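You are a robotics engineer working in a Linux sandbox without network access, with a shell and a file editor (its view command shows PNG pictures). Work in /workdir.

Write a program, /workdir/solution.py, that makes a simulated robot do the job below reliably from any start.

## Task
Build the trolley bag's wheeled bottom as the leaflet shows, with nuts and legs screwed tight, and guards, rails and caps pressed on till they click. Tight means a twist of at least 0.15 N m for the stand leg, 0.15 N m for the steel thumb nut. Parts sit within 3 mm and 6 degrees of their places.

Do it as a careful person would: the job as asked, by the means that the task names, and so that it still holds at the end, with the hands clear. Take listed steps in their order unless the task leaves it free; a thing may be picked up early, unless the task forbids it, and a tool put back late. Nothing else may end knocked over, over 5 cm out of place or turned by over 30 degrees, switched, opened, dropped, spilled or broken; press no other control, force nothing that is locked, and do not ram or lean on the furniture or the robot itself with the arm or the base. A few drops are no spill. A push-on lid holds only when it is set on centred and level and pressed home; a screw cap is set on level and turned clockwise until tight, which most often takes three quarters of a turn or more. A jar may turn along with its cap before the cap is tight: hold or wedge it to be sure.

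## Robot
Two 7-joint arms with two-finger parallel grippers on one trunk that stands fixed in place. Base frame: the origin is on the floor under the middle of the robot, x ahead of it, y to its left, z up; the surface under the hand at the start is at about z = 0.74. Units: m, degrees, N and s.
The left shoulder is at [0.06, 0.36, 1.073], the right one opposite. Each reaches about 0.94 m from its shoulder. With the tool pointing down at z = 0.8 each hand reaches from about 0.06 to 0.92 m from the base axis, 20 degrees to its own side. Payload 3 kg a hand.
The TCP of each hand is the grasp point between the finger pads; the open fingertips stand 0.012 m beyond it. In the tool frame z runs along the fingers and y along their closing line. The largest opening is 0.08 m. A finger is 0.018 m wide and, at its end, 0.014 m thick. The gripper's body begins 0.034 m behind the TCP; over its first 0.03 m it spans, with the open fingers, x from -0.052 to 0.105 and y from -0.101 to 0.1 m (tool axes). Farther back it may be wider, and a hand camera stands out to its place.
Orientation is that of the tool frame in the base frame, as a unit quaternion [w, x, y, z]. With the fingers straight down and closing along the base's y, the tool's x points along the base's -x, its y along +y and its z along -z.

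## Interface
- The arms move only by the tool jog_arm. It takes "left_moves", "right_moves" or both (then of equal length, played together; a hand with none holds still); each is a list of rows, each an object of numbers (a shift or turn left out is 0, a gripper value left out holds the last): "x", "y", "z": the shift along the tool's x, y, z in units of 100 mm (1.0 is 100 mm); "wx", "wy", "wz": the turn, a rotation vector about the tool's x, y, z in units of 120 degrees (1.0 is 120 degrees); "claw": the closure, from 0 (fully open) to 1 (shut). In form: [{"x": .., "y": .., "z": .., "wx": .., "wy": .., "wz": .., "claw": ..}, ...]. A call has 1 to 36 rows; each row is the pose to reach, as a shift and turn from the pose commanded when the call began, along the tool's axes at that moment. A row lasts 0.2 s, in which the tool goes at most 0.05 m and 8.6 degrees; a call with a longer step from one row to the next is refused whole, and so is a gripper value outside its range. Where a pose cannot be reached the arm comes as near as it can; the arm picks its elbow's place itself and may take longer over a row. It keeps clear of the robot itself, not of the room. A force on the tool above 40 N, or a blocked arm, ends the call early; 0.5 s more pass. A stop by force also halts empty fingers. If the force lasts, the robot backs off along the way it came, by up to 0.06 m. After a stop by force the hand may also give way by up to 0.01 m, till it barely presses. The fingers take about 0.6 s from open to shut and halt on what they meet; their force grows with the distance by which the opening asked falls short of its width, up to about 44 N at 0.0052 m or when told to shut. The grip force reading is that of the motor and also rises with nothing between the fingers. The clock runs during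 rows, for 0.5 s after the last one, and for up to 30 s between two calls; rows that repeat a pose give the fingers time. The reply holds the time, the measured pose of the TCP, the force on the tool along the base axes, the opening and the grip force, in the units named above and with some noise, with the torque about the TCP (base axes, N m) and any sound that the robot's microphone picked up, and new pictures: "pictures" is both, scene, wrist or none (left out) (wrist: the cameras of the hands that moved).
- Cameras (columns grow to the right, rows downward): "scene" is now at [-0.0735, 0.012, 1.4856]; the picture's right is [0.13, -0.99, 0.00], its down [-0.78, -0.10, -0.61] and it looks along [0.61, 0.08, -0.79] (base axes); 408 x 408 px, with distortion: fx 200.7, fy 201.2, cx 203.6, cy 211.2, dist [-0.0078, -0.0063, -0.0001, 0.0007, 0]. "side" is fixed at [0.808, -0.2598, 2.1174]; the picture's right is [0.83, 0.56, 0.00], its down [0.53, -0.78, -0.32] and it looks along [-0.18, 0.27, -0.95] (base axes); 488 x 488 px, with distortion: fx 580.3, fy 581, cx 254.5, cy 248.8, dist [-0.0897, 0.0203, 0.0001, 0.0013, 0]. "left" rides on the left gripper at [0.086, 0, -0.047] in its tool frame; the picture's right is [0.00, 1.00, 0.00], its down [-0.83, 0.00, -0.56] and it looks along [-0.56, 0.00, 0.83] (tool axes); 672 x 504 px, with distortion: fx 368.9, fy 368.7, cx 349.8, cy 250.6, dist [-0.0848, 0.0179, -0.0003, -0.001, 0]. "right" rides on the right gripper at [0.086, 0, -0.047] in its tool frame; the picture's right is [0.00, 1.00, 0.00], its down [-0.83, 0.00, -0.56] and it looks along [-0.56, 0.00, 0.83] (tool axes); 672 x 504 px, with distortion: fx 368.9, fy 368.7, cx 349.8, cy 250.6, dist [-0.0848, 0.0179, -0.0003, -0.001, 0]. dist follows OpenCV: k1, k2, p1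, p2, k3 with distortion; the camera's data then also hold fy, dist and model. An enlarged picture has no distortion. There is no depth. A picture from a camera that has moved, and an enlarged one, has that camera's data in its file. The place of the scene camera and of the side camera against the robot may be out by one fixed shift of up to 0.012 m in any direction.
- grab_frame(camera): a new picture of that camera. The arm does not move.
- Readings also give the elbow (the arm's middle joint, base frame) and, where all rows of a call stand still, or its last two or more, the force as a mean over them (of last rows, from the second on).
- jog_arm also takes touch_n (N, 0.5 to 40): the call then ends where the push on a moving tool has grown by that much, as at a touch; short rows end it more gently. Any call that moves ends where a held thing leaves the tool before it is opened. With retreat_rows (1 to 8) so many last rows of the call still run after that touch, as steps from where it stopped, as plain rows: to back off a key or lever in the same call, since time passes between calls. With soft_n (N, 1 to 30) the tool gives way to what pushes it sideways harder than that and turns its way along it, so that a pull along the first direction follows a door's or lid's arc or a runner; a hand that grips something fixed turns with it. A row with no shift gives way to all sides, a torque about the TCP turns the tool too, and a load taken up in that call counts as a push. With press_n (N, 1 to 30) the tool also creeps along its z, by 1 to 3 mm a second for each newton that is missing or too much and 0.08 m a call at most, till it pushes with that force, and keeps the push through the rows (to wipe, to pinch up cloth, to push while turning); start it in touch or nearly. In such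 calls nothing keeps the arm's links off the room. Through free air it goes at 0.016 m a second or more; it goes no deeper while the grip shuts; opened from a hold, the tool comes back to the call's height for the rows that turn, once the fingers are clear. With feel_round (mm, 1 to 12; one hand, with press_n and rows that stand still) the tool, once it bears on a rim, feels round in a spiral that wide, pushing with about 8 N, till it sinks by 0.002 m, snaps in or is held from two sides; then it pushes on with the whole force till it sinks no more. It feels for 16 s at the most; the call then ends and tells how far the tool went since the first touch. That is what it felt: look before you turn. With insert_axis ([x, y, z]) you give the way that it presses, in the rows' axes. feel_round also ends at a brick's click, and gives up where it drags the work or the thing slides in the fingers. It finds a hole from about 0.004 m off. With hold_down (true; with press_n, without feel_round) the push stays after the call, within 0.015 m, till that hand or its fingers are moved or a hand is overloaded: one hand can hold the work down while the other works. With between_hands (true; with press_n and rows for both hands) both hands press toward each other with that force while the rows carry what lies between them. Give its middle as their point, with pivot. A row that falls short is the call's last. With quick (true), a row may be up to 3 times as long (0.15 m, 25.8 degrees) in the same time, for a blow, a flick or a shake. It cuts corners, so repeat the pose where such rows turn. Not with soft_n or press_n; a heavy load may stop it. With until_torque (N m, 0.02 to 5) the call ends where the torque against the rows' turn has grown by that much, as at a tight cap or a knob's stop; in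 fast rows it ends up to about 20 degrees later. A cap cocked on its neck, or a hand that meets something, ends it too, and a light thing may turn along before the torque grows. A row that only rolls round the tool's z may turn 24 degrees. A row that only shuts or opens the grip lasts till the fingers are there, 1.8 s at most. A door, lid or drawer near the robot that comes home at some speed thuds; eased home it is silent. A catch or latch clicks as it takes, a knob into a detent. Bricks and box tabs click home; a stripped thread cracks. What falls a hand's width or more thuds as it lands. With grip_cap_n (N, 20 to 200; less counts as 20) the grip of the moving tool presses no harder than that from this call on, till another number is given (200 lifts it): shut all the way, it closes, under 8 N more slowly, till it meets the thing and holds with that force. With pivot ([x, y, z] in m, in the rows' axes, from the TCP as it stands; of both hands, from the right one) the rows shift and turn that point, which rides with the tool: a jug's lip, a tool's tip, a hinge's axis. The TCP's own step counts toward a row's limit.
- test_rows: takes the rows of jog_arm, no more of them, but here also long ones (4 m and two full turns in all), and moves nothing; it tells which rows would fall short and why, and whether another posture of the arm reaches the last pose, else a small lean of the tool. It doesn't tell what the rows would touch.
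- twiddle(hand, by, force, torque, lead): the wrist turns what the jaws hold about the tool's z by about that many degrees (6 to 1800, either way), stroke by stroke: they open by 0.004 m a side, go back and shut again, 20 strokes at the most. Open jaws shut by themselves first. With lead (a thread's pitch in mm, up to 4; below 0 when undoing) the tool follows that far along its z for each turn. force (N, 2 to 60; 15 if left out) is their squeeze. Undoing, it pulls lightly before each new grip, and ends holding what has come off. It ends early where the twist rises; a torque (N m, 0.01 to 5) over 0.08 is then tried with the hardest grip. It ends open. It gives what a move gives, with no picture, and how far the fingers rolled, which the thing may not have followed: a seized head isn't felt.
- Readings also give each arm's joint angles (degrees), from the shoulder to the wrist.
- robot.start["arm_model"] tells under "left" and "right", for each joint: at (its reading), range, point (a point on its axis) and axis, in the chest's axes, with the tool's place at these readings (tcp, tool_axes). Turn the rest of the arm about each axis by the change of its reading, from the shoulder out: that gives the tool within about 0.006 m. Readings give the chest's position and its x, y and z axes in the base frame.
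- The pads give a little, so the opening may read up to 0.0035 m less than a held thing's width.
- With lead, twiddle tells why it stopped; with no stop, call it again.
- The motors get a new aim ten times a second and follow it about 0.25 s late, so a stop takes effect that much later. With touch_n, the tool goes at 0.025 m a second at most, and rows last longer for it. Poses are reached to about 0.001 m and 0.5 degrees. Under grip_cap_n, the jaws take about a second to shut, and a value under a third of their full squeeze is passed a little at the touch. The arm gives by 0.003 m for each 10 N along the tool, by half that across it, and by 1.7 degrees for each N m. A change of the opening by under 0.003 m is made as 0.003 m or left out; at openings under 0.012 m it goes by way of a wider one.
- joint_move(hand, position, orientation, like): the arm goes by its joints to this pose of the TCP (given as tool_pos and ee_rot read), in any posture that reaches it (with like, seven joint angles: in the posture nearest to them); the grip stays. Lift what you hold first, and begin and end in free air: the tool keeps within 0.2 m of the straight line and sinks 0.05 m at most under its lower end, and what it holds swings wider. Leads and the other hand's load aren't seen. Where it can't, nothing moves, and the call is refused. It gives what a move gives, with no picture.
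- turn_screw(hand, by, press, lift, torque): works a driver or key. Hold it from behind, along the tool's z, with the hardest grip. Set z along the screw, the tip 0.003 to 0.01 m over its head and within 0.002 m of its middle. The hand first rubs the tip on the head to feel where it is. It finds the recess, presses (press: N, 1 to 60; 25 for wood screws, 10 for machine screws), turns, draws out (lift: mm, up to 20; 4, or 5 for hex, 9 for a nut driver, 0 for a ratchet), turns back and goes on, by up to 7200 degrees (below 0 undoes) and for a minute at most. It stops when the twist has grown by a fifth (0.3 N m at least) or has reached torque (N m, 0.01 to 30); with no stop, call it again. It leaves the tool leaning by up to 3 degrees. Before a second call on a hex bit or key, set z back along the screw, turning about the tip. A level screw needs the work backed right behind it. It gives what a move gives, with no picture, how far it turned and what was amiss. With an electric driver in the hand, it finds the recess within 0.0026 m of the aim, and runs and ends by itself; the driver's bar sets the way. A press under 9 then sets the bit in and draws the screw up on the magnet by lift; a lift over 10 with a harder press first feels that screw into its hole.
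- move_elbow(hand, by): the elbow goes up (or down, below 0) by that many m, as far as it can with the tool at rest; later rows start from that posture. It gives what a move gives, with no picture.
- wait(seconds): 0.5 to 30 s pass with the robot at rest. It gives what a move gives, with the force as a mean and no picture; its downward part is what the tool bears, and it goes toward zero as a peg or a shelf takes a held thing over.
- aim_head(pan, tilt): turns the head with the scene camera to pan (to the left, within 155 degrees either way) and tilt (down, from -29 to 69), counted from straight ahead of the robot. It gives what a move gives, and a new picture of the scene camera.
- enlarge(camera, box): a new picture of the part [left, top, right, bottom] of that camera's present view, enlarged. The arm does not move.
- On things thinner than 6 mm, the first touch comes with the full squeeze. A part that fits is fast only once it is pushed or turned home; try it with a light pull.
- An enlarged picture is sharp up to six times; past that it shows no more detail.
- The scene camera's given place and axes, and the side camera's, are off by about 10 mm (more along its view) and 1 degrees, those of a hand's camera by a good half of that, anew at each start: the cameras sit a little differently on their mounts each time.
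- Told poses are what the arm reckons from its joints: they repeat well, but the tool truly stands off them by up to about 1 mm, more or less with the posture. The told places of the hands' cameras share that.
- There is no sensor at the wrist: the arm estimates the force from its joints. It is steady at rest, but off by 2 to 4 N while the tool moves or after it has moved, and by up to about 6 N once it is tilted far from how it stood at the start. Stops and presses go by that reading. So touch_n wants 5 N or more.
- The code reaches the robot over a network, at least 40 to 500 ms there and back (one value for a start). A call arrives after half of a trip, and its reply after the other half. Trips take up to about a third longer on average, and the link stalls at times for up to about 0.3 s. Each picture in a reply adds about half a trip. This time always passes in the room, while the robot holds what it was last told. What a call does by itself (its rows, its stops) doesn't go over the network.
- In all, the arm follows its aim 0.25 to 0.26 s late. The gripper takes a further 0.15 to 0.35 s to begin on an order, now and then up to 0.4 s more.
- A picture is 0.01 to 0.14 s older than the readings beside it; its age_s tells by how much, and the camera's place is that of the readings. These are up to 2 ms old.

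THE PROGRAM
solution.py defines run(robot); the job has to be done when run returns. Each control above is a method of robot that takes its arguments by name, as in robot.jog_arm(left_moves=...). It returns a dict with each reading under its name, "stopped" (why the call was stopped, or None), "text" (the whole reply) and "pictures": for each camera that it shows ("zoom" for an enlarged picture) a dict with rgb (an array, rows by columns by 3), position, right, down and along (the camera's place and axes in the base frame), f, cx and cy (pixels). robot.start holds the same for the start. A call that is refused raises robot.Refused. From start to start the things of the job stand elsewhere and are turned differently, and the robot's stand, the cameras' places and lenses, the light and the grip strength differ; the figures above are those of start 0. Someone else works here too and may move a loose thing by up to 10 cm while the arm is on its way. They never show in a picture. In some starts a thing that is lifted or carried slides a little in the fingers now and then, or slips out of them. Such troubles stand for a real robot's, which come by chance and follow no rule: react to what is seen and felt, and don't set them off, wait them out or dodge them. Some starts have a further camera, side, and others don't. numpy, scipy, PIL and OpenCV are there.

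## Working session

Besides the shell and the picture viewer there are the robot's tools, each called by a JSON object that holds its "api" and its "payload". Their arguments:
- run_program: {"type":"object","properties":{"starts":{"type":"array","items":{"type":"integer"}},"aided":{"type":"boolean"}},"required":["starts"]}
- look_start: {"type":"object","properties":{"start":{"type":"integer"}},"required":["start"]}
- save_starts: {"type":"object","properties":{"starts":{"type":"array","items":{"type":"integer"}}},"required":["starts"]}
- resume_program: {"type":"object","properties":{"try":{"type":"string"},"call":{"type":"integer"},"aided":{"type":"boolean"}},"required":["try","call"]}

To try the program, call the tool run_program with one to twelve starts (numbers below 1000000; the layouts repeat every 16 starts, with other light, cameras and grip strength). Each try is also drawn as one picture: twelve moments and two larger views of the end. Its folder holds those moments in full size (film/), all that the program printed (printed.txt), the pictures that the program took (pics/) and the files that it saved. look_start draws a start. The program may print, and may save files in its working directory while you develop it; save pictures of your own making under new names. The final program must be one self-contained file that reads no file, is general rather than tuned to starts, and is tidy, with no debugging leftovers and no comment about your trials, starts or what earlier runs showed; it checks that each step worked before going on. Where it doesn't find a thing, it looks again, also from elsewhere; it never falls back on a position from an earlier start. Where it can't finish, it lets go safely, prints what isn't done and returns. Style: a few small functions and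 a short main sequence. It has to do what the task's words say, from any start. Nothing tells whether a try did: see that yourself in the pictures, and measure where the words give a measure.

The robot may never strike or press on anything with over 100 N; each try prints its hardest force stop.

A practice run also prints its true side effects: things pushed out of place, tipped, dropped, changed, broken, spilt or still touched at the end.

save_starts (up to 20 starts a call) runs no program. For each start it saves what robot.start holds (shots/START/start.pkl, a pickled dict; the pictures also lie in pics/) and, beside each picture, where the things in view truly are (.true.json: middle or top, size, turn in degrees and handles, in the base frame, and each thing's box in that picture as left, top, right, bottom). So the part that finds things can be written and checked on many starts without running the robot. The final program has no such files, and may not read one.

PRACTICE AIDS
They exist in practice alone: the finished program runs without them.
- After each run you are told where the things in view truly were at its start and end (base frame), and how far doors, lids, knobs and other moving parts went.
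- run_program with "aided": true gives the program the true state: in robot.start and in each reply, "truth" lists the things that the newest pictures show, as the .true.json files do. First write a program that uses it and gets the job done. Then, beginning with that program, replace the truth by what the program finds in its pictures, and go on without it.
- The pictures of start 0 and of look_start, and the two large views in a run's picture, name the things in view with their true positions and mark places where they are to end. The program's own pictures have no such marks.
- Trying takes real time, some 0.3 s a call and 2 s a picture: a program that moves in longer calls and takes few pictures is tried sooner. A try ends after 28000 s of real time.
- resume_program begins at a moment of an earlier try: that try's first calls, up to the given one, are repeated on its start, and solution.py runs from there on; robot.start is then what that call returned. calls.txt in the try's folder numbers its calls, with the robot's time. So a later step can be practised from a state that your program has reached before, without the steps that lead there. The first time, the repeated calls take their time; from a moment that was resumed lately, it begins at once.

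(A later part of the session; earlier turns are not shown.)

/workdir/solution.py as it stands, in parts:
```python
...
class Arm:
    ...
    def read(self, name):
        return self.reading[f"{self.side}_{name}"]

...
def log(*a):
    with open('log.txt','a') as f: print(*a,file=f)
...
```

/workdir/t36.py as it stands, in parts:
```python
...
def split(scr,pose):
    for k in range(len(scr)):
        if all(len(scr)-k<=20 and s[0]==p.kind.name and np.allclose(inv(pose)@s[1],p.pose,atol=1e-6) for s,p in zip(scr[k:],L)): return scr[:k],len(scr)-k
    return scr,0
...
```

```bash
cd /workdir && wc -l src/*.py && cat build.py && cat src/f_job.py
```

```text
   184 src/a_geometry.py
   181 src/b_parts.py
   630 src/c_vision.py
   188 src/d_motion.py
   188 src/e_plan.py
   617 src/f_job.py
    50 src/z_dev.py
  2038 total
import glob,sys,re
final='final' in sys.argv
names=sorted(glob.glob('/workdir/src/[a-y]_*.py'))+([] if final else sorted(glob.glob('/workdir/src/z_*.py')))
text=''.join(open(f).read() for f in names)
extra=[a for a in sys.argv[1:] if a.endswith('.py')]
if final: text=''.join(l for l in text.splitlines(True) if '#DEV' not in l).rstrip()+'\n'
else: open('/workdir/sol.py','w').write(text)
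for e in extra: text+=open(e).read()
open('/workdir/solution.py','w').write(text)


# ---------------------------------------------------------------- getting ready

ATTEMPTS = 8
SWINGS = (0, 45, -45)  # the sides from which one attempt after another takes its second look


def floor(bench, poses, load=()):
    """The height of the hand that clears everything at these poses; load: points of a held part, in the tool's axes."""
    points = np.vstack([hand_points(80), *load])
    heights = cv2.dilate(bench.heights(), disc(12 * MM))
    return 0.02 + max((heights[cells(p)] - p[:, 2]).max() for p in (apply(T, points) - (0, 0, T[2, 3]) for T in poses))


def fly(arm, bench, T, load=()):
    """Goes to T, just high enough to clear everything even if the load slides down in the fingers."""
    for afresh in (arm.twisted() and not len(load), True):
        if afresh:
            arm.park()
        arm.travel(T, min(1.05, floor(bench, [arm.pose, *arm.path(arm.route(T), 0.02)], load) + 0.015))
        if arm.at(T):
            return
    raise Trouble(f"the {arm.side} arm does not get to the place")


def look_at(arm, bench, target, distance, pitch, swing=0):
    """A view of the target, taken with open fingers from a place clear of everything."""
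    T = arm.vantage(target, distance, pitch, swing)
    fly(arm, bench, shift(z=max(0, floor(bench, [T]) - T[2, 3])) @ T)
    if arm.opening < 0.079:
        arm.grip(0.08)
    return arm.look()


def nearest(arms, point):
    return min(arms, key=lambda arm: norm(arm.shoulder - point))


def locate_base(arm):
    """Looks for the base from high up, from one place after another."""
    for x, y, swing in ((0.58, 0, 0), (0.62, 0.1, 40), (0.55, -0.1, -40), (0.72, 0, 0), (0.45, 0, 0)):
        arm.travel(arm.vantage(np.array([x, y, TABLE]), 0.55, 20, swing), 1.0)
        view = arm.look()
        base = find_base(view, mat_colour(view))
        if base is not None:
            return base
    raise Trouble("the base is not to be seen")


def calibrate(arm, base):
    """Measures how the arm's camera is mounted, and returns the base's pose as this arm sees it."""
    for attempt in range(3):
        TAG[0] = "cal"  #DEV
        base = locate_base(arm) if attempt or base is None else base
        views = []
        for distance, pitch, swing in ((0.3, 25, 0), (0.3, 25, -70), (0.19, 10, 70), (0.24, -15, 0)):
            target = base[:3, 3] + (-0.02, 0.02 * arm.sign, 0)
            arm.travel(arm.vantage(target, distance, pitch, swing * arm.sign), 0.88)
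            views.append(arm.look())
        error, base = hand_eye(views, base)
        for view in views:
            view.pose = view.told @ error
        log("cal", arm.side, untwist(error).round(4), base[:3, 3].round(4), [round(v.agreement(BASE, base)[0], 2) for v in views])  #DEV
        if min(support(view, BASE, base) for view in views) > 0.5:
            arm.mount_error, arm.white = error, mat_colour(views[0])
            return base
    raise Trouble(f"the {arm.side} camera could not be calibrated")


def survey(arm, bench, attempt=0):
    """Views of the bench on the arm's side; each attempt looks from other places."""
    TAG[0] = "survey"  #DEV
    views = []
    offset = 0.025 * min(attempt, 3) * np.array([np.cos(2.4 * attempt), np.sin(2.4 * attempt)])
    spots = [(0.1, 0.02), (0.09, 0.3), (-0.1, 0.3)] + [(-0.12, 0.05)] * (attempt > 0) + [(0, 0.5)] * (attempt > 1)
    for x, y in spots + offset:
        views.append(look_at(arm, bench, bench.base[:3, 3] + (x, y * arm.sign, -0.02), 0.36, 25))
        bench.colours(views[-1], arm.white)
    return views


def get_ready(arms):
    """Calibrates both cameras on the base and takes stock of the bench."""
    bench, views = None, []
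    for arm in arms:
        base = calibrate(arm, bench and bench.base)
        bench = bench or Bench(base)
        arm.frame = shift(*(bench.base - base)[:3, 3].clip(-6 * MM, 6 * MM))
        views += [(view, arm.white) for view in survey(arm, bench)]
    for view, white in views:
        bench.notice(view, white)
    log([(p.kind.name, round(p.trust, 2), round(tilt(p.kind, p.pose))) for p in bench.loose])  #DEV
    return bench


def find_base_again(arm, bench):
    TAG[0] = "base again"  #DEV
    for _ in range(3):
        if bench.follow_base(look_at(arm, bench, bench.base[:3, 3], 0.3, 25)):
            return
        base = locate_base(arm)
        bench.put_base(min(base, base @ turn("z", 180), key=lambda T: norm(T - bench.base)))
    raise Trouble("the base cannot be made out")


def hunt(arms, bench, kind, spot, attempt):
    """Looks closely at a spot from two sides for a part that may lie there in any way."""
    TAG[0] = "hunt " + kind.name  #DEV
    point = np.array([*spot, bench.ground()[cells(spot)] + 15 * MM])
    arm, known = nearest(arms, point), [p for p in bench.loose if p.trust > SURE]
    screens = bench.built() + [(p.shape, p.pose) for p in known if norm(p.middle - point) < 0.2]
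    views = [look_at(arm, bench, point, 0.24, pitch, swing).behind(screens)
             for pitch, swing in ((25, 0), (-3, SWINGS[attempt % 3]))]
    part = bench.likeliest(kind, search(kind, point, views, 0.08), views)
    log("hunt", kind.name, (point * 1e3).round(), (part.middle * 1e3).round(), round(tilt(kind, part.pose)), round(part.trust, 2))  #DEV
    if part.trust > 0.44:
        bench.enter(replace(part, pose=facing(kind, part.pose, np.eye(4))))


def look_round(arms, bench, kind, attempt):
    """Finds the loose parts anew. A lost one is sought where it left the hand, then wherever a strange thing lies."""
    views = [(view, arm.white) for arm in sorted(arms, key=Arm.parked) for view in survey(arm, bench, attempt)]
    for view, white in views:
        bench.notice(view, white)
    log([(p.kind.name, round(p.trust, 2), round(tilt(p.kind, p.pose))) for p in bench.loose])  #DEV
    if bench.lost(kind):
        places = bench.let_go[kind][::-1] or [bench.base[:2, 3]]
        strangers = [spot for view, white in views for spot in bench.strangers(view, white, kind)]
        mat = bench.on_mat()
        spots = places[:1] + sorted(strangers + places, key=lambda spot: (not mat[cells(spot)], norm(spot - places[0])))
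        for _ in range(4 + attempt):
            if spots and bench.lost(kind):
                with suppress(Trouble):
                    hunt(arms, bench, kind, spots[0], attempt)
                spots = [spot for spot in spots if norm(spot - spots[0]) > 0.05]


# ---------------------------------------------------------------- taking and setting

def settled(kind, T):
    """A measured pose, set exactly level where it is so within what the pictures can tell."""
    stance = turn("x", kind.rests[0])
    T = tidied(kind, T)
    if kind.name == "wheel":
        T = T if T[2, 1] > 0 else T @ turn("z", 180)
    level = levelled(T @ inv(stance)) @ stance
    level = shift(*apply(T, kind.shape.middle) - apply(level, kind.shape.middle)) @ level
    return level if abs(apply(T - level, kind.shape.corners)[:, 2]).max() < 2.3 * MM else T


def measure(bench, part, views):
    """Fits a part's pose to several views, which have to show it there; it may also lie in some other way."""
    kind, views = part.kind, [view.behind(bench.near(part.middle, part)) for view in views]
    rolls = [0] + [180] * (180 in kind.rests) + [90, 270] * (kind.shape is RAIL)
    starts = [part.pose @ about(kind.shape.middle, turn("x", roll)) for roll in rolls]
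    seen = bench.likeliest(kind, [fit(kind.shape, T, views, (3, 3, 3, 5, 5, 5), WIDE[2:]) for T in starts], views)
    if seen.trust < 0.5:
        log("searching", round(seen.trust, 2))  #DEV
        seen = bench.likeliest(kind, [seen.pose, *search(kind, part.middle, views, 0.03)], views)
    log("measure", kind.name, (seen.middle * 1e3).round(1), round(tilt(kind, settled(kind, facing(kind, seen.pose, part.pose))), 1), round(seen.trust, 2), [round(support(v, kind.shape, seen.pose), 2) for v in views])  #DEV
    record("measure", kind, seen.pose, views)  #DEV
    bench.loose.remove(part)
    if seen.trust < 0.38:
        raise Trouble(f"the {kind.name} is not where it was seen")
    part.pose, part.trust = settled(kind, facing(kind, seen.pose, part.pose)), seen.trust
    bench.enter(part)


def inspect(arm, bench, part, attempt):
    """Looks at a part from close by and from two sides; returns it as now seen, and the views."""
    TAG[0] = "inspect " + part.kind.name  #DEV
    views = [look_at(arm, bench, part.middle, 0.2, 22)]
    bench.notice(views[0], arm.white)
    found = [p for p in bench.lying(part.kind) if norm(p.middle - part.middle) < 0.03]
    part = min(found, key=lambda p: norm(p.middle - part.middle), default=part)
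    bench.loose += [] if found else [part]
    views.append(look_at(arm, bench, part.middle, 0.17, -8, SWINGS[attempt % 3]))
    measure(bench, part, views)
    return part, views


def above(tool, by):
    """A tool pose drawn back upward, square to the fingers' closing line."""
    return shift(*by * unit(np.array([0, 0, 1]) - tool[2, 1] * tool[:3, 1])) @ tool


def make_room(arms, bench, part, attempt):
    """Frees a part that cannot be gripped by dragging it; if a long one lies behind the base, that has to give way."""
    x, y, _ = apply(inv(bench.base), part.middle)
    drawn, long = shift(-0.075) @ bench.home, part.shape in (PLATE, RAIL, HANDLE)
    if long and x > 0.1 and abs(y) < 0.2 and norm((bench.base - drawn)[:2, 3]) > 0.02:
        return slide_base(arms, bench, drawn, 0)
    drags = [drag for drag in Planner(arms, bench, part, attempt).drags(part) if drag[0] < np.inf]
    if not drags:
        raise Trouble(f"the {part.kind.name} cannot be gripped as it lies")
    _, arm, start, way = min(drags, key=lambda drag: drag[0])
    log("drag", arm.side, round(_, 1), (start[:3, 3] * 1e3).round(), (way * 1e3).round(), arm.angles(start).round())  #DEV
    fly(arm, bench, above(start, 0.06))
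    arm.grip(0)
    lower(arm, start, 12)
    arm.go(shift(*way) @ arm.pose, step=4 * MM, press_n=6, insert_axis=(-arm.pose[2, :3]).tolist())
    part.pose = shift(*(arm.pose - start)[:2, 3]) @ part.pose
    bench.let_go[part.kind].append(part.middle[:2])
    arm.go(above(arm.pose, 0.05))


def approach(arms, bench, part, seat, attempt):
    """Brings a hand over a part, having measured it; returns the part and its next move."""
    arm = nearest(arms, part.middle)
    part, views = inspect(arm, bench, part, attempt)
    for _ in range(4):
        planned = part.pose
        move = Planner(arms, bench, part, attempt).next_move(planned, bench.base @ seat.pose)
        if not move:
            make_room(arms, bench, part, attempt)
            part, views = inspect(arm, bench, part, attempt)
            continue
        log("plan", move.arm.side, move.final, move.arm.angles(planned @ move.spin @ move.grasp.tool).round(), move.arm.angles(bench.base @ move.goal @ move.grasp.tool).round(), (move.goal[:3, 3] * 1e3).round(), round(tilt(part.kind, move.goal)), move.grasp.cost, move.stroke, bool(move.relay))  #DEV
        if move.arm is not arm:
            arm = move.arm
            views = [look_at(arm, bench, part.middle, 0.2, *way) for way in ((22, 0), (-3, SWINGS[attempt % 3]))]
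        tool = planned @ move.spin @ move.grasp.tool
        fly(arm, bench, above(tool, 0.05))
        TAG[0] = "over " + part.kind.name  #DEV
        views.append(arm.look())
        measure(bench, part, views)
        move.spin = min(spins(part.kind), key=lambda s: norm(part.pose @ s @ move.grasp.tool - tool))
        if norm(untwist(inv(tool) @ part.pose @ move.spin @ move.grasp.tool)[3:]) < np.radians(10):
            return part, move
    raise Trouble(f"there is no sure way to grip the {part.kind.name}")


def close_on(arm, tool, width):
    """Lets the open fingers down to a pose and shuts them on a thing of this width in mm; returns how they miss it."""
    if abs(arm.opening / MM - width - 7) > 2:
        arm.grip((width + 7) * MM)
    arm.go(above(tool, 0.024))
    arm.settle(above(tool, 0.024))
    arm.go(tool, step=4 * MM, touch_n=9)
    if norm(arm.pose[:3, 3] - tool[:3, 3]) > 2.5 * MM:
        arm.snags.append(tool)
        raise Trouble("the fingers do not get down to the part")
    miss = untwist(inv(arm.pose) @ tool)
    arm.grip(0)
    log("taken", round(arm.opening / MM - width, 1), (miss * (1e3, 1e3, 1e3, 57, 57, 57)).round(1))  #DEV
    if not arm.holds(width):
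        raise Trouble("the fingers have missed the part")
    return twist(miss * (1, 0, 1, 0, 1, 0))


def release(arm, width):
    """Opens the fingers just enough, and rises."""
    arm.grip(max(width * MM, arm.opening * (arm.opening > (width + 8) * MM)) + 7 * MM)
    clear = above(arm.pose, 0.035)
    arm.go(clear)
    if arm.pose[2, 3] < clear[2, 3] - 3 * MM:
        arm.go(clear)


def in_hand(view, kind, held):
    """A held part's pose in the tool's axes, measured again. Small shifts along the line of sight count less."""
    expected = view.tool @ held
    starts = [expected, view.slide(kind.shape, expected, 30, view.tool[:3, 1])]
    pose, _ = best_fit(kind.shape, starts, view, (1.5, 0.3, 1.5, 0.6, 2, 0.3), axes=view.tool)
    slip = untwist(inv(view.tool) @ pose @ inv(held))
    record("hover", kind, pose, [view])  #DEV
    log("held", kind.name, (slip * (1e3, 1e3, 1e3, 57, 57, 57)).round(1), round(support(view, kind.shape, pose), 2))  #DEV
    if support(view, kind.shape, pose) < 0.38 or norm(slip[:3]) > 5 * MM or norm(slip[3:]) > np.radians(10):
        raise Trouble(f"the {kind.name} has slipped in the fingers")
    return shift(-0.6 * slip[0].clip(-MM, MM)) @ twist(slip) @ held


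def carry(arm, bench, kind, held, pose):
    """Carries a part to a pose and looks at it there; returns how it is then held, and the view."""
    arm.go(above(arm.pose, 0.02))
    fly(arm, bench, pose @ inv(held), apply(held, kind.shape.points))
    TAG[0] = "hover " + kind.name  #DEV
    view = arm.look()
    return in_hand(view, kind, held), view


def hand_over(bench, kind, move, held):
    """Passes a held part to the other hand, to which the move then belongs; returns how that hand holds it."""
    giver, taker, meeting = move.arm, move.arm.other, shift(0.5, 0, 0.94)
    meeting[:3, :3] = Rotation.align_vectors([(0, -arm.sign, -1) for arm in (giver, taker)],
                                             [g.tool[:3, 2] for g in (move.grasp, move.relay)])[0].as_matrix()
    held, view = carry(giver, bench, kind, held, meeting)
    tool = view.tool @ held @ move.relay.tool
    try:
        if taker.go(above(tool, 0.16), above(tool, 0.06)) or not taker.at(above(tool, 0.06)):
            raise Trouble(f"the other hand does not get at the {kind.name}")
        held = close_on(taker, tool, move.relay.width) @ inv(move.relay.tool)
        move.arm, move.grasp = taker, move.relay
    finally:
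        release(move.arm.other, 45)
        move.arm.other.go(above(move.arm.other.pose, 0.13))
    return held


def hover(bench, kind, move, held):
    """Carries a part to above its goal and looks again at both; returns how it is held, and where it has to go."""
    held, view = carry(move.arm, bench, kind, held, shift(z=(kind.lead + 22) * MM) @ bench.base @ move.goal)
    view = view.behind([(kind.shape, view.tool @ held)])
    if not bench.follow_base(view) and move.final:
        raise Trouble("the base has moved")
    goal = bench.base @ move.goal
    for shape, cradle in bench.built():
        if shape is CRADLE and norm((cradle - goal)[:2, 3]) < 5 * MM:
            seen = view.behind([(s, T) for s, T in bench.built() if s in (NUT, WHEEL)])
            host = fit(CRADLE, cradle, [seen], (0.5, 0.5, 0.2, 0.05, 0.05, 0.5))
            log("host", (untwist(inv(cradle) @ host) * (1e3, 1e3, 1e3, 57, 57, 57)).round(1), np.round(seen.agreement(CRADLE, host), 2))  #DEV
            goal = host @ inv(cradle) @ goal
    return held, goal


def lower(arm, tool, lead):
    """Lets the hand down to a pose, from lead mm above it, till it bears; returns by how many mm it falls short."""
    start = shift(z=(lead + 3) * MM) @ tool
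    arm.go(start)
    if not arm.settle(start):
        raise Trouble(f"the {arm.side} arm does not get to the place")
    arm.go(shift(z=tool[2, 3] - arm.pose[2, 3] - 4 * MM) @ arm.pose, step=1.5 * MM, touch_n=7)
    log("lowered", ((arm.pose[:3, 3] - tool[:3, 3]) * 1e3).round(1))  #DEV
    return (arm.pose[2, 3] - tool[2, 3]) / MM


def push(arm, force, **options):
    """Pushes straight down for a moment."""
    arm.jog([{"z": 0}] * 6, press_n=force, insert_axis=(-arm.pose[2, :3]).tolist(), **options)


def set_on(bench, kind, move, held):
    """Lowers a held part to its goal, feeling for the pins where it has to; returns the goal as last seen."""
    play = kind.play if move.final else 5 + kind.drop
    for _ in range(3):
        held, place = hover(bench, kind, move, held)
        tool = place @ inv(held)
        short = lower(move.arm, tool, kind.lead)
        if short > play and move.final:
            push(move.arm, 12, feel_round=3)
            short = (move.arm.pose[2, 3] - tool[2, 3]) / MM
            log("felt", ((move.arm.pose[:3, 3] - tool[:3, 3]) * 1e3).round(1))  #DEV
        if short <= play or move.arm.clicked:
            return place
    move.arm.snags.append(tool)
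    raise Trouble(f"the {kind.name} does not go down to its place")


def put_back(arm, bench, part, tool):
    """Sets a held part down where the hand, at this pose, took it."""
    arm.go(above(arm.pose, 0.02))
    fly(arm, bench, shift(z=0.03) @ tool, apply(inv(tool) @ part.pose, part.shape.points))
    lower(arm, tool, 20)
    bench.loose.append(part)


# ---------------------------------------------------------------- fastening

def swing(tool, axis, degrees):
    """A tool pose turned clockwise about the upright axis through a point, or about its own z if that is all but it."""
    if angle(tool[:3, 2], (0, 0, -1)) < 2.5:
        return tool @ turn("z", degrees)
    return about(axis, turn("z", -degrees)) @ tool


def stroke_poses(tool, axis, stroke):
    steps = int(np.ceil(stroke / (20 if angle(tool[:3, 2], (0, 0, -1)) < 2.5 else 8.4)))
    return [swing(tool, axis, a) for a in np.linspace(0, stroke, steps + 1)]


def wind(move, axis):
    """Makes as many strokes as one call holds, bearing down on the way there; True where the twist stopped it."""
    there = stroke_poses(move.arm.pose, axis, move.stroke)
    rows = move.arm.rows([shift(z=-2 * MM) @ T for T in (*there, there[-1])] + there[::-1] + there[:1])
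    rows[len(there)]["claw"], rows[-1]["claw"] = 1 - (move.grasp.width + 6) / 80, 1
    return bool(move.arm.jog(rows * (36 // len(rows)), until_torque=0.25))


def small_turns(arm, axis, stroke):
    """Turns the hand in small steps, and yields the twist that it reads after each."""
    for _ in range(int(min(stroke, 75) / 3)):
        arm.jog(arm.rows([swing(arm.pose, axis, 3)]))
        yield arm.read("wrist_torque")[2]


def idle_twist(move, place):
    """The twist that the arm reads while the empty hand makes a stroke above a part."""
    move.arm.grip((move.grasp.width + 7) * MM)
    move.arm.go(above(place @ move.grasp.tool, 0.04))
    return np.mean(list(small_turns(move.arm, place[:3, 3], move.stroke)))


def tighten(bench, seat, move, axis, idle):
    """Turns on till the part resists, for a stroke at most, and weighs the signs that it is tight.

    The twist that the part bears is what the reading falls by as the fingers open, whatever that reading's offset.
    """
    arm, twists, openings = move.arm, [], []

    def base_heading():
        bench.follow_base(arm.look([(seat.shape, bench.base @ seat.pose)]))
        return heading(bench.base)

    TAG[0] = "tighten"  #DEV
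    arm.jog(arm.rows([shift(z=-2 * MM) @ arm.pose]))
    start = base_heading()
    for step, reading in enumerate(small_turns(arm, axis, move.stroke), 1):
        twists.append(reading - idle)
        openings.append(arm.opening / MM)
        lately = sum(twists[-2:]) / 2
        spreads = step > 2 and openings[-2] - min(openings[:-1]) > (0.15 if max(twists[-4:]) > 0.25 else 0.45)
        drags = (step % 5 == 0 or lately > 0.17) and (start - base_heading() + 180) % 360 > 181.3
        if lately > 0.33 or spreads or drags:
            break
    arm.grip((move.grasp.width + 7) * MM)
    borne = reading - arm.read("wrist_torque")[2]
    log("tight" if borne > 0.2 or spreads or drags else "loose", seat.kind.name, round(borne, 2), int(spreads), int(drags), round(start - heading(bench.base), 1), *[f"{t * 100:.0f}/{o * 10 % 100:.0f}" for t, o in zip(twists, openings)])  #DEV
    return int(borne > 0.2) + 0.5 * spreads + 2 * drags


def screw(bench, seat, move):
    """Turns a part that stands on its thread till it is tight, and looks at it between the turns."""
    arm, width, wound, stopped, signs = move.arm, move.grasp.width, False, False, 0
    idle = idle_twist(move, bench.base @ move.goal)
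    log("idle", round(idle, 2))  #DEV
    for _ in range(30):
        TAG[0] = "screw"  #DEV
        gap = bench.gap(seat, arm.look())
        if gap is None:
            raise Trouble(f"the {seat.kind.name} is not on its thread")
        place = bench.base @ move.goal
        try:
            close_on(arm, shift(z=1.5 * MM) @ place @ move.grasp.tool, width)
            wound = not (signs or wound and gap < (2 if stopped else 1))
            if wound:
                stopped = any(wind(move, place[:3, 3]) for _ in range(int(np.clip(gap / 1.2, 1, 3))))
            else:
                signs += tighten(bench, seat, move, place[:3, 3], idle)
        finally:
            release(arm, width)
        if signs >= 2:
            return
    raise Trouble(f"the {seat.kind.name} does not get tight")


def press(arm):
    """Presses a held part down, harder and harder, till it clicks."""
    for force in (15, 22, 30):
        if not arm.clicked:
            push(arm, force)
            log("pressed", force, arm.clicked, (arm.pose[:3, 3] * 1e3).round(1))  #DEV
    if not arm.clicked:
        raise Trouble("the part does not click home")


# ---------------------------------------------------------------- the job

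def transfer(bench, part, seat, move):
    """Carries out a move and lets go; on its seat the part is first pressed home or started on its thread."""
    arm, kind = move.arm, part.kind
    try:
        held = close_on(arm, part.pose @ move.spin @ move.grasp.tool, move.grasp.width) @ inv(move.grasp.tool)
        bench.loose.remove(part)
        origin, arm.clicked = arm.pose, False
        try:
            if move.relay:
                held = hand_over(bench, kind, move, held)
                arm, part.pose = move.arm, bench.base @ move.goal
                origin, arm.clicked = part.pose @ move.grasp.tool, False
            place = set_on(bench, kind, move, held)
        except Trouble:
            if arm.opening > 4 * MM:
                put_back(arm, bench, part, origin)
            raise
        if move.final and kind.finish == "screw":
            arm.jog(arm.rows(stroke_poses(shift(z=-MM) @ arm.pose, place[:3, 3], move.stroke)), until_torque=0.35)
        if move.final and kind.finish == "click":
            press(arm)
            seat.fast = True
    finally:
        bench.let_go[kind].append(arm.pose[:2, 3])
        release(arm, move.grasp.width)
    return Part(kind, place)


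def wrong_way_up(arm, bench, seat):
    """Whether a nut that has just been set on has slid down over its thread."""
    TAG[0] = "set nut"  #DEV
    gap = bench.gap(seat, arm.look()) if seat.shape is NUT else None
    return gap is not None and gap < 3.5


def bring(arms, bench, seat, attempt):
    """Brings a loose part to its seat, by way of other places where it has to be turned over or passed on."""
    alike = bench.lying(seat.kind)
    if not alike:
        raise Trouble(f"no {seat.kind.name} is to be seen")
    alike.sort(key=lambda p: -p.trust - 0.2 * (norm(p.middle - bench.base[:3, 3]) < 0.17))
    part = alike[attempt // 2 % len(alike)]
    for _ in range(9):
        part, move = approach(arms, bench, part, seat, attempt)
        part = transfer(bench, part, seat, move)
        if move.final and wrong_way_up(move.arm, bench, seat):
            part.pose = upturned(part.pose)
        elif move.final:
            return move
        bench.loose.append(part)
    raise Trouble(f"the {seat.kind.name} does not stay upright")


def resume(arms, bench, seat, attempt):
    """Takes stock after a failed step; returns a move for going on where the part is on its seat, else None."""
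    arm = nearest(arms, (bench.base @ seat.pose)[:3, 3])
    find_base_again(arm, bench)
    TAG[0] = "seat"  #DEV
    middle = apply(bench.base @ seat.pose, seat.shape.middle)
    views = [look_at(arm, bench, middle, 0.17, 5 * (attempt % 3), swing) for swing in (35, -35)]
    gaps, place = [bench.gap(seat, view) for view in views], bench.base @ seat.pose
    there = None not in gaps and {"screw": True, "click": False, "": min(gaps) < 2.5}[seat.kind.finish]
    inverted = any(norm(p.middle - middle) < 0.015 and tilt(p.kind, p.pose) > 170 for p in bench.lying(KINDS["nut"]))
    if inverted or not (there or seat.fast):
        return look_round(arms, bench, seat.kind, attempt)
    bench.loose = [p for p in bench.loose if norm(p.middle - middle) > 0.015]
    move = Planner(arms, bench, seat, attempt).next_move(place, place)
    if not (move and move.final):
        raise Trouble(f"there is no way to get at the {seat.kind.name}")
    tool = bench.base @ move.goal @ move.grasp.tool
    fly(move.arm, bench, above(tool, 0.04), apply(inv(move.grasp.tool), seat.shape.points))
    return move


def mount(arms, bench, seat, attempt):
    """Puts a part on its seat and fastens it; it counts as mounted only where it is then seen there."""
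    move = attempt and resume(arms, bench, seat, attempt) or bring(arms, bench, seat, attempt)
    if seat.kind.finish == "screw" and not seat.fast:
        screw(bench, seat, move)
        seat.fast = True
    TAG[0] = "check " + seat.kind.name  #DEV
    gap = bench.gap(seat, move.arm.look())
    if gap is None or gap > 2.5:
        seat.fast &= seat.kind.finish == "click"
        raise Trouble(f"the {seat.kind.name} does not sit in its place")
    bench.mounted.append(seat)


def within_reach(arms, bench):
    """The base's pose, drawn toward the robot as far as it takes for an upright hand to reach every nut."""
    for pull in np.arange(0, 0.08, 0.005):
        base = shift(-pull) @ bench.base
        tools = np.array([tool_pose(apply(base, np.array([x, y, 20]) * MM), 0) for x, y in CRADLE_STUDS])
        if np.min([arm.strain(tools) for arm in arms], 0).max() < 0.3:
            break
    return base


def slide_base(arms, bench, target, attempt):
    """Draws the base across the mat by one of its cradles, unless it is near the target already."""
    def arrived():
        return norm((bench.base - target)[:3, 3]) < 12 * MM and abs(heading(inv(target) @ bench.base)) < 10

    if attempt:
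        find_base_again(min(arms, key=Arm.parked), bench)
    if arrived():
        return
    TAG[0] = "slide"  #DEV
    grips = [p.pose @ shift(z=0.028) @ DOWN for p in bench.mounted if p.shape is CRADLE]
    arm, grip = min(product(arms, grips), key=lambda c: c[0].strain(np.array([bench.base, target]) @ c[1]).max())
    fly(arm, bench, above(bench.base @ grip, 0.05))
    if not bench.follow_base(arm.look()):
        raise Trouble("the base has moved")
    try:
        close_on(arm, bench.base @ grip, 45)
        arm.go(shift(z=arm.pose[2, 3] - (target @ grip)[2, 3]) @ target @ grip, step=4 * MM, touch_n=15)
        bench.put_base(arm.pose @ inv(grip))
    finally:
        release(arm, 45)
    find_base_again(arm, bench)
    if not arrived():
        raise Trouble("the base does not slide into place")


def persist(step, *arguments):
    """Carries out a step, and begins it again where it fails."""
    for attempt in range(ATTEMPTS):
        try:
            return step(*arguments, attempt)
        except Trouble as trouble:
            print(f"Trying again: {trouble}.")
            log("TROUBLE", trouble)  #DEV
    return log("GIVING UP")  #DEV
    raise Trouble("a step keeps failing")


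def build(arms, bench, todo):
    """Mounts the parts in the leaflet's order. For the screwing, the base is drawn within reach if need be."""
    while todo:
        dump(20 - len(todo), arms, bench, home=bench.home)  #DEV
        kind = todo[0].kind
        if kind.name == "nut" and bench.missing(kind) == 4:
            persist(slide_base, arms, bench, within_reach(arms, bench))
        if kind.name == "wheel" and bench.missing(kind) == 2:
            persist(slide_base, arms, bench, bench.home)
        persist(mount, arms, bench, todo[0])
        todo.pop(0)


def run(robot):
    arms = [Arm(robot, "right"), Arm(robot, "left")]
    arms[0].other, arms[1].other = arms[::-1]
    todo = leaflet()
    try:
        build(arms, get_ready(arms), todo)
    except Trouble as trouble:
        print(f"Stopped, as {trouble}. Not done: {', '.join(seat.kind.name for seat in todo)}.")
    for arm in arms:
        arm.park()
```

```bash
cd /workdir && for d in runs/044_*; do echo "$d $(grep -c TROUBLE $d/log.txt) troubles; giving $(grep -c GIVING $d/log.txt)"; python3 - "$d" <<'E'
import sys,re
L=open(sys.argv[1]+'/log.txt').read().splitlines()
out=[];cur=[]
for l in L:
    if l.startswith(('tight','loose')):
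        w=l.split(); cur.append((w[0][0],w[1],float(w[2]),w[3],w[4]))
    if l.startswith(('---','==','dump','STATE')) or 'check' in l:
        pass
s=0;res=[]
for c in cur:
    if c[0]=='t':
        s+=(c[2]>0.2)+0.5*int(c[3])+2*int(c[4]); res.append(f"{c[2]:.2f}{'s' if c[3]=='1' else ''}{'D' if c[4]=='1' else ''}")
        if s>=2: out.append(c[1]+':'+'/'.join(res)); s=0;res=[]
print('   ',out,res)
E
done; python3 build.py final && python3 -m pyflakes solution.py 2>&1 | head; grep -n -i -E "DEV|log\(|record\(|TAG|dump|open\(|pickle" solution.py | head; wc -l solution.py
```

```text
runs/044_start80 6 troubles; giving 0
    ['nut:0.18s/0.57/0.19s', 'nut:0.42/0.48s', 'nut:0.22/0.13s/0.16s', 'nut:0.38/0.45s', 'leg:0.36/0.33', 'leg:0.33/0.44'] []
runs/044_start81 0 troubles; giving 0
    ['nut:0.40/0.42', 'nut:0.40/0.46', 'nut:0.36sD', 'nut:0.54/0.34', 'leg:0.47s/0.64', 'leg:0.41/0.62'] []
runs/044_start82 0 troubles; giving 0
    ['nut:0.53/0.43', 'nut:0.50/0.50', 'nut:0.56/0.46', 'nut:0.42/0.37', 'leg:0.42/0.50', 'leg:0.34/0.58'] []
runs/044_start83 0 troubles; giving 0
    ['nut:0.29/0.32', 'nut:0.34/0.25s', 'nut:0.21s/0.38', 'nut:0.49/0.40', 'leg:0.33/0.26', 'leg:0.31/0.41'] []
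runs/044_start84 2 troubles; giving 0
    ['nut:0.24/0.26s', 'nut:0.24s/0.29', 'nut:0.22s/0.18s', 'nut:0.26/0.28', 'leg:0.32/0.26', 'leg:0.43/0.27'] []
runs/044_start85 0 troubles; giving 0
    ['nut:0.40s/0.41', 'nut:0.41/0.37', 'nut:0.43/0.40', 'nut:0.39/0.41', 'leg:0.41/0.66', 'leg:0.35/0.42'] []
runs/044_start86 4 troubles; giving 0
    ['nut:0.22s/0.27s', 'nut:0.29s/0.40', 'nut:0.28/0.47', 'nut:0.35/0.40', 'leg:0.41/0.50', 'leg:0.42/0.54'] []
runs/044_start87 5 troubles; giving 0
    ['nut:0.31/0.40', 'nut:0.36/0.32', 'nut:0.43/0.04s/0.34s', 'nut:0.36/0.52', 'leg:0.62/0.38', 'leg:0.57/0.46'] []
runs/044_start88 1 troubles; giving 0
    ['nut:0.24s/0.39', 'nut:0.43/0.43', 'nut:0.41/0.13s/0.33s', 'nut:0.42/0.23s', 'leg:0.21/0.39', 'leg:0.42/0.31'] []
runs/044_start89 5 troubles; giving 0
    ['nut:0.42/0.05s/0.36', 'nut:0.43/0.31s', 'nut:0.35/0.30', 'nut:0.35s/0.28s', 'leg:0.42/0.56', 'leg:0.46/0.40'] []
runs/044_start92 6 troubles; giving 0
    ['nut:0.36/0.47', 'nut:0.35/0.50', 'nut:0.27/0.34', 'nut:0.30/0.48', 'leg:0.41/0.46', 'leg:0.68/0.46'] []
runs/044_start94 1 troubles; giving 0
    ['nut:0.45/0.30D', 'nut:0.32/0.40', 'nut:0.38/0.37', 'nut:0.37/0.30', 'leg:0.33/0.24', 'leg:0.35/0.38'] []
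python3.13: No module named pyflakes
526:        logs = np.log(blur(self.rgb, 0.9) + 6)
541:    logs = np.log(blur(view.rgb, 1.5) + 6).reshape(-1, 3)
1153:    def vantage(self, target, distance, pitch=25, swing=0):
1392:    T = arm.vantage(target, distance, pitch, swing)
1406:        arm.travel(arm.vantage(np.array([x, y, TABLE]), 0.55, 20, swing), 1.0)
1421:            arm.travel(arm.vantage(target, distance, pitch, swing * arm.sign), 0.88)
1946 solution.py
```

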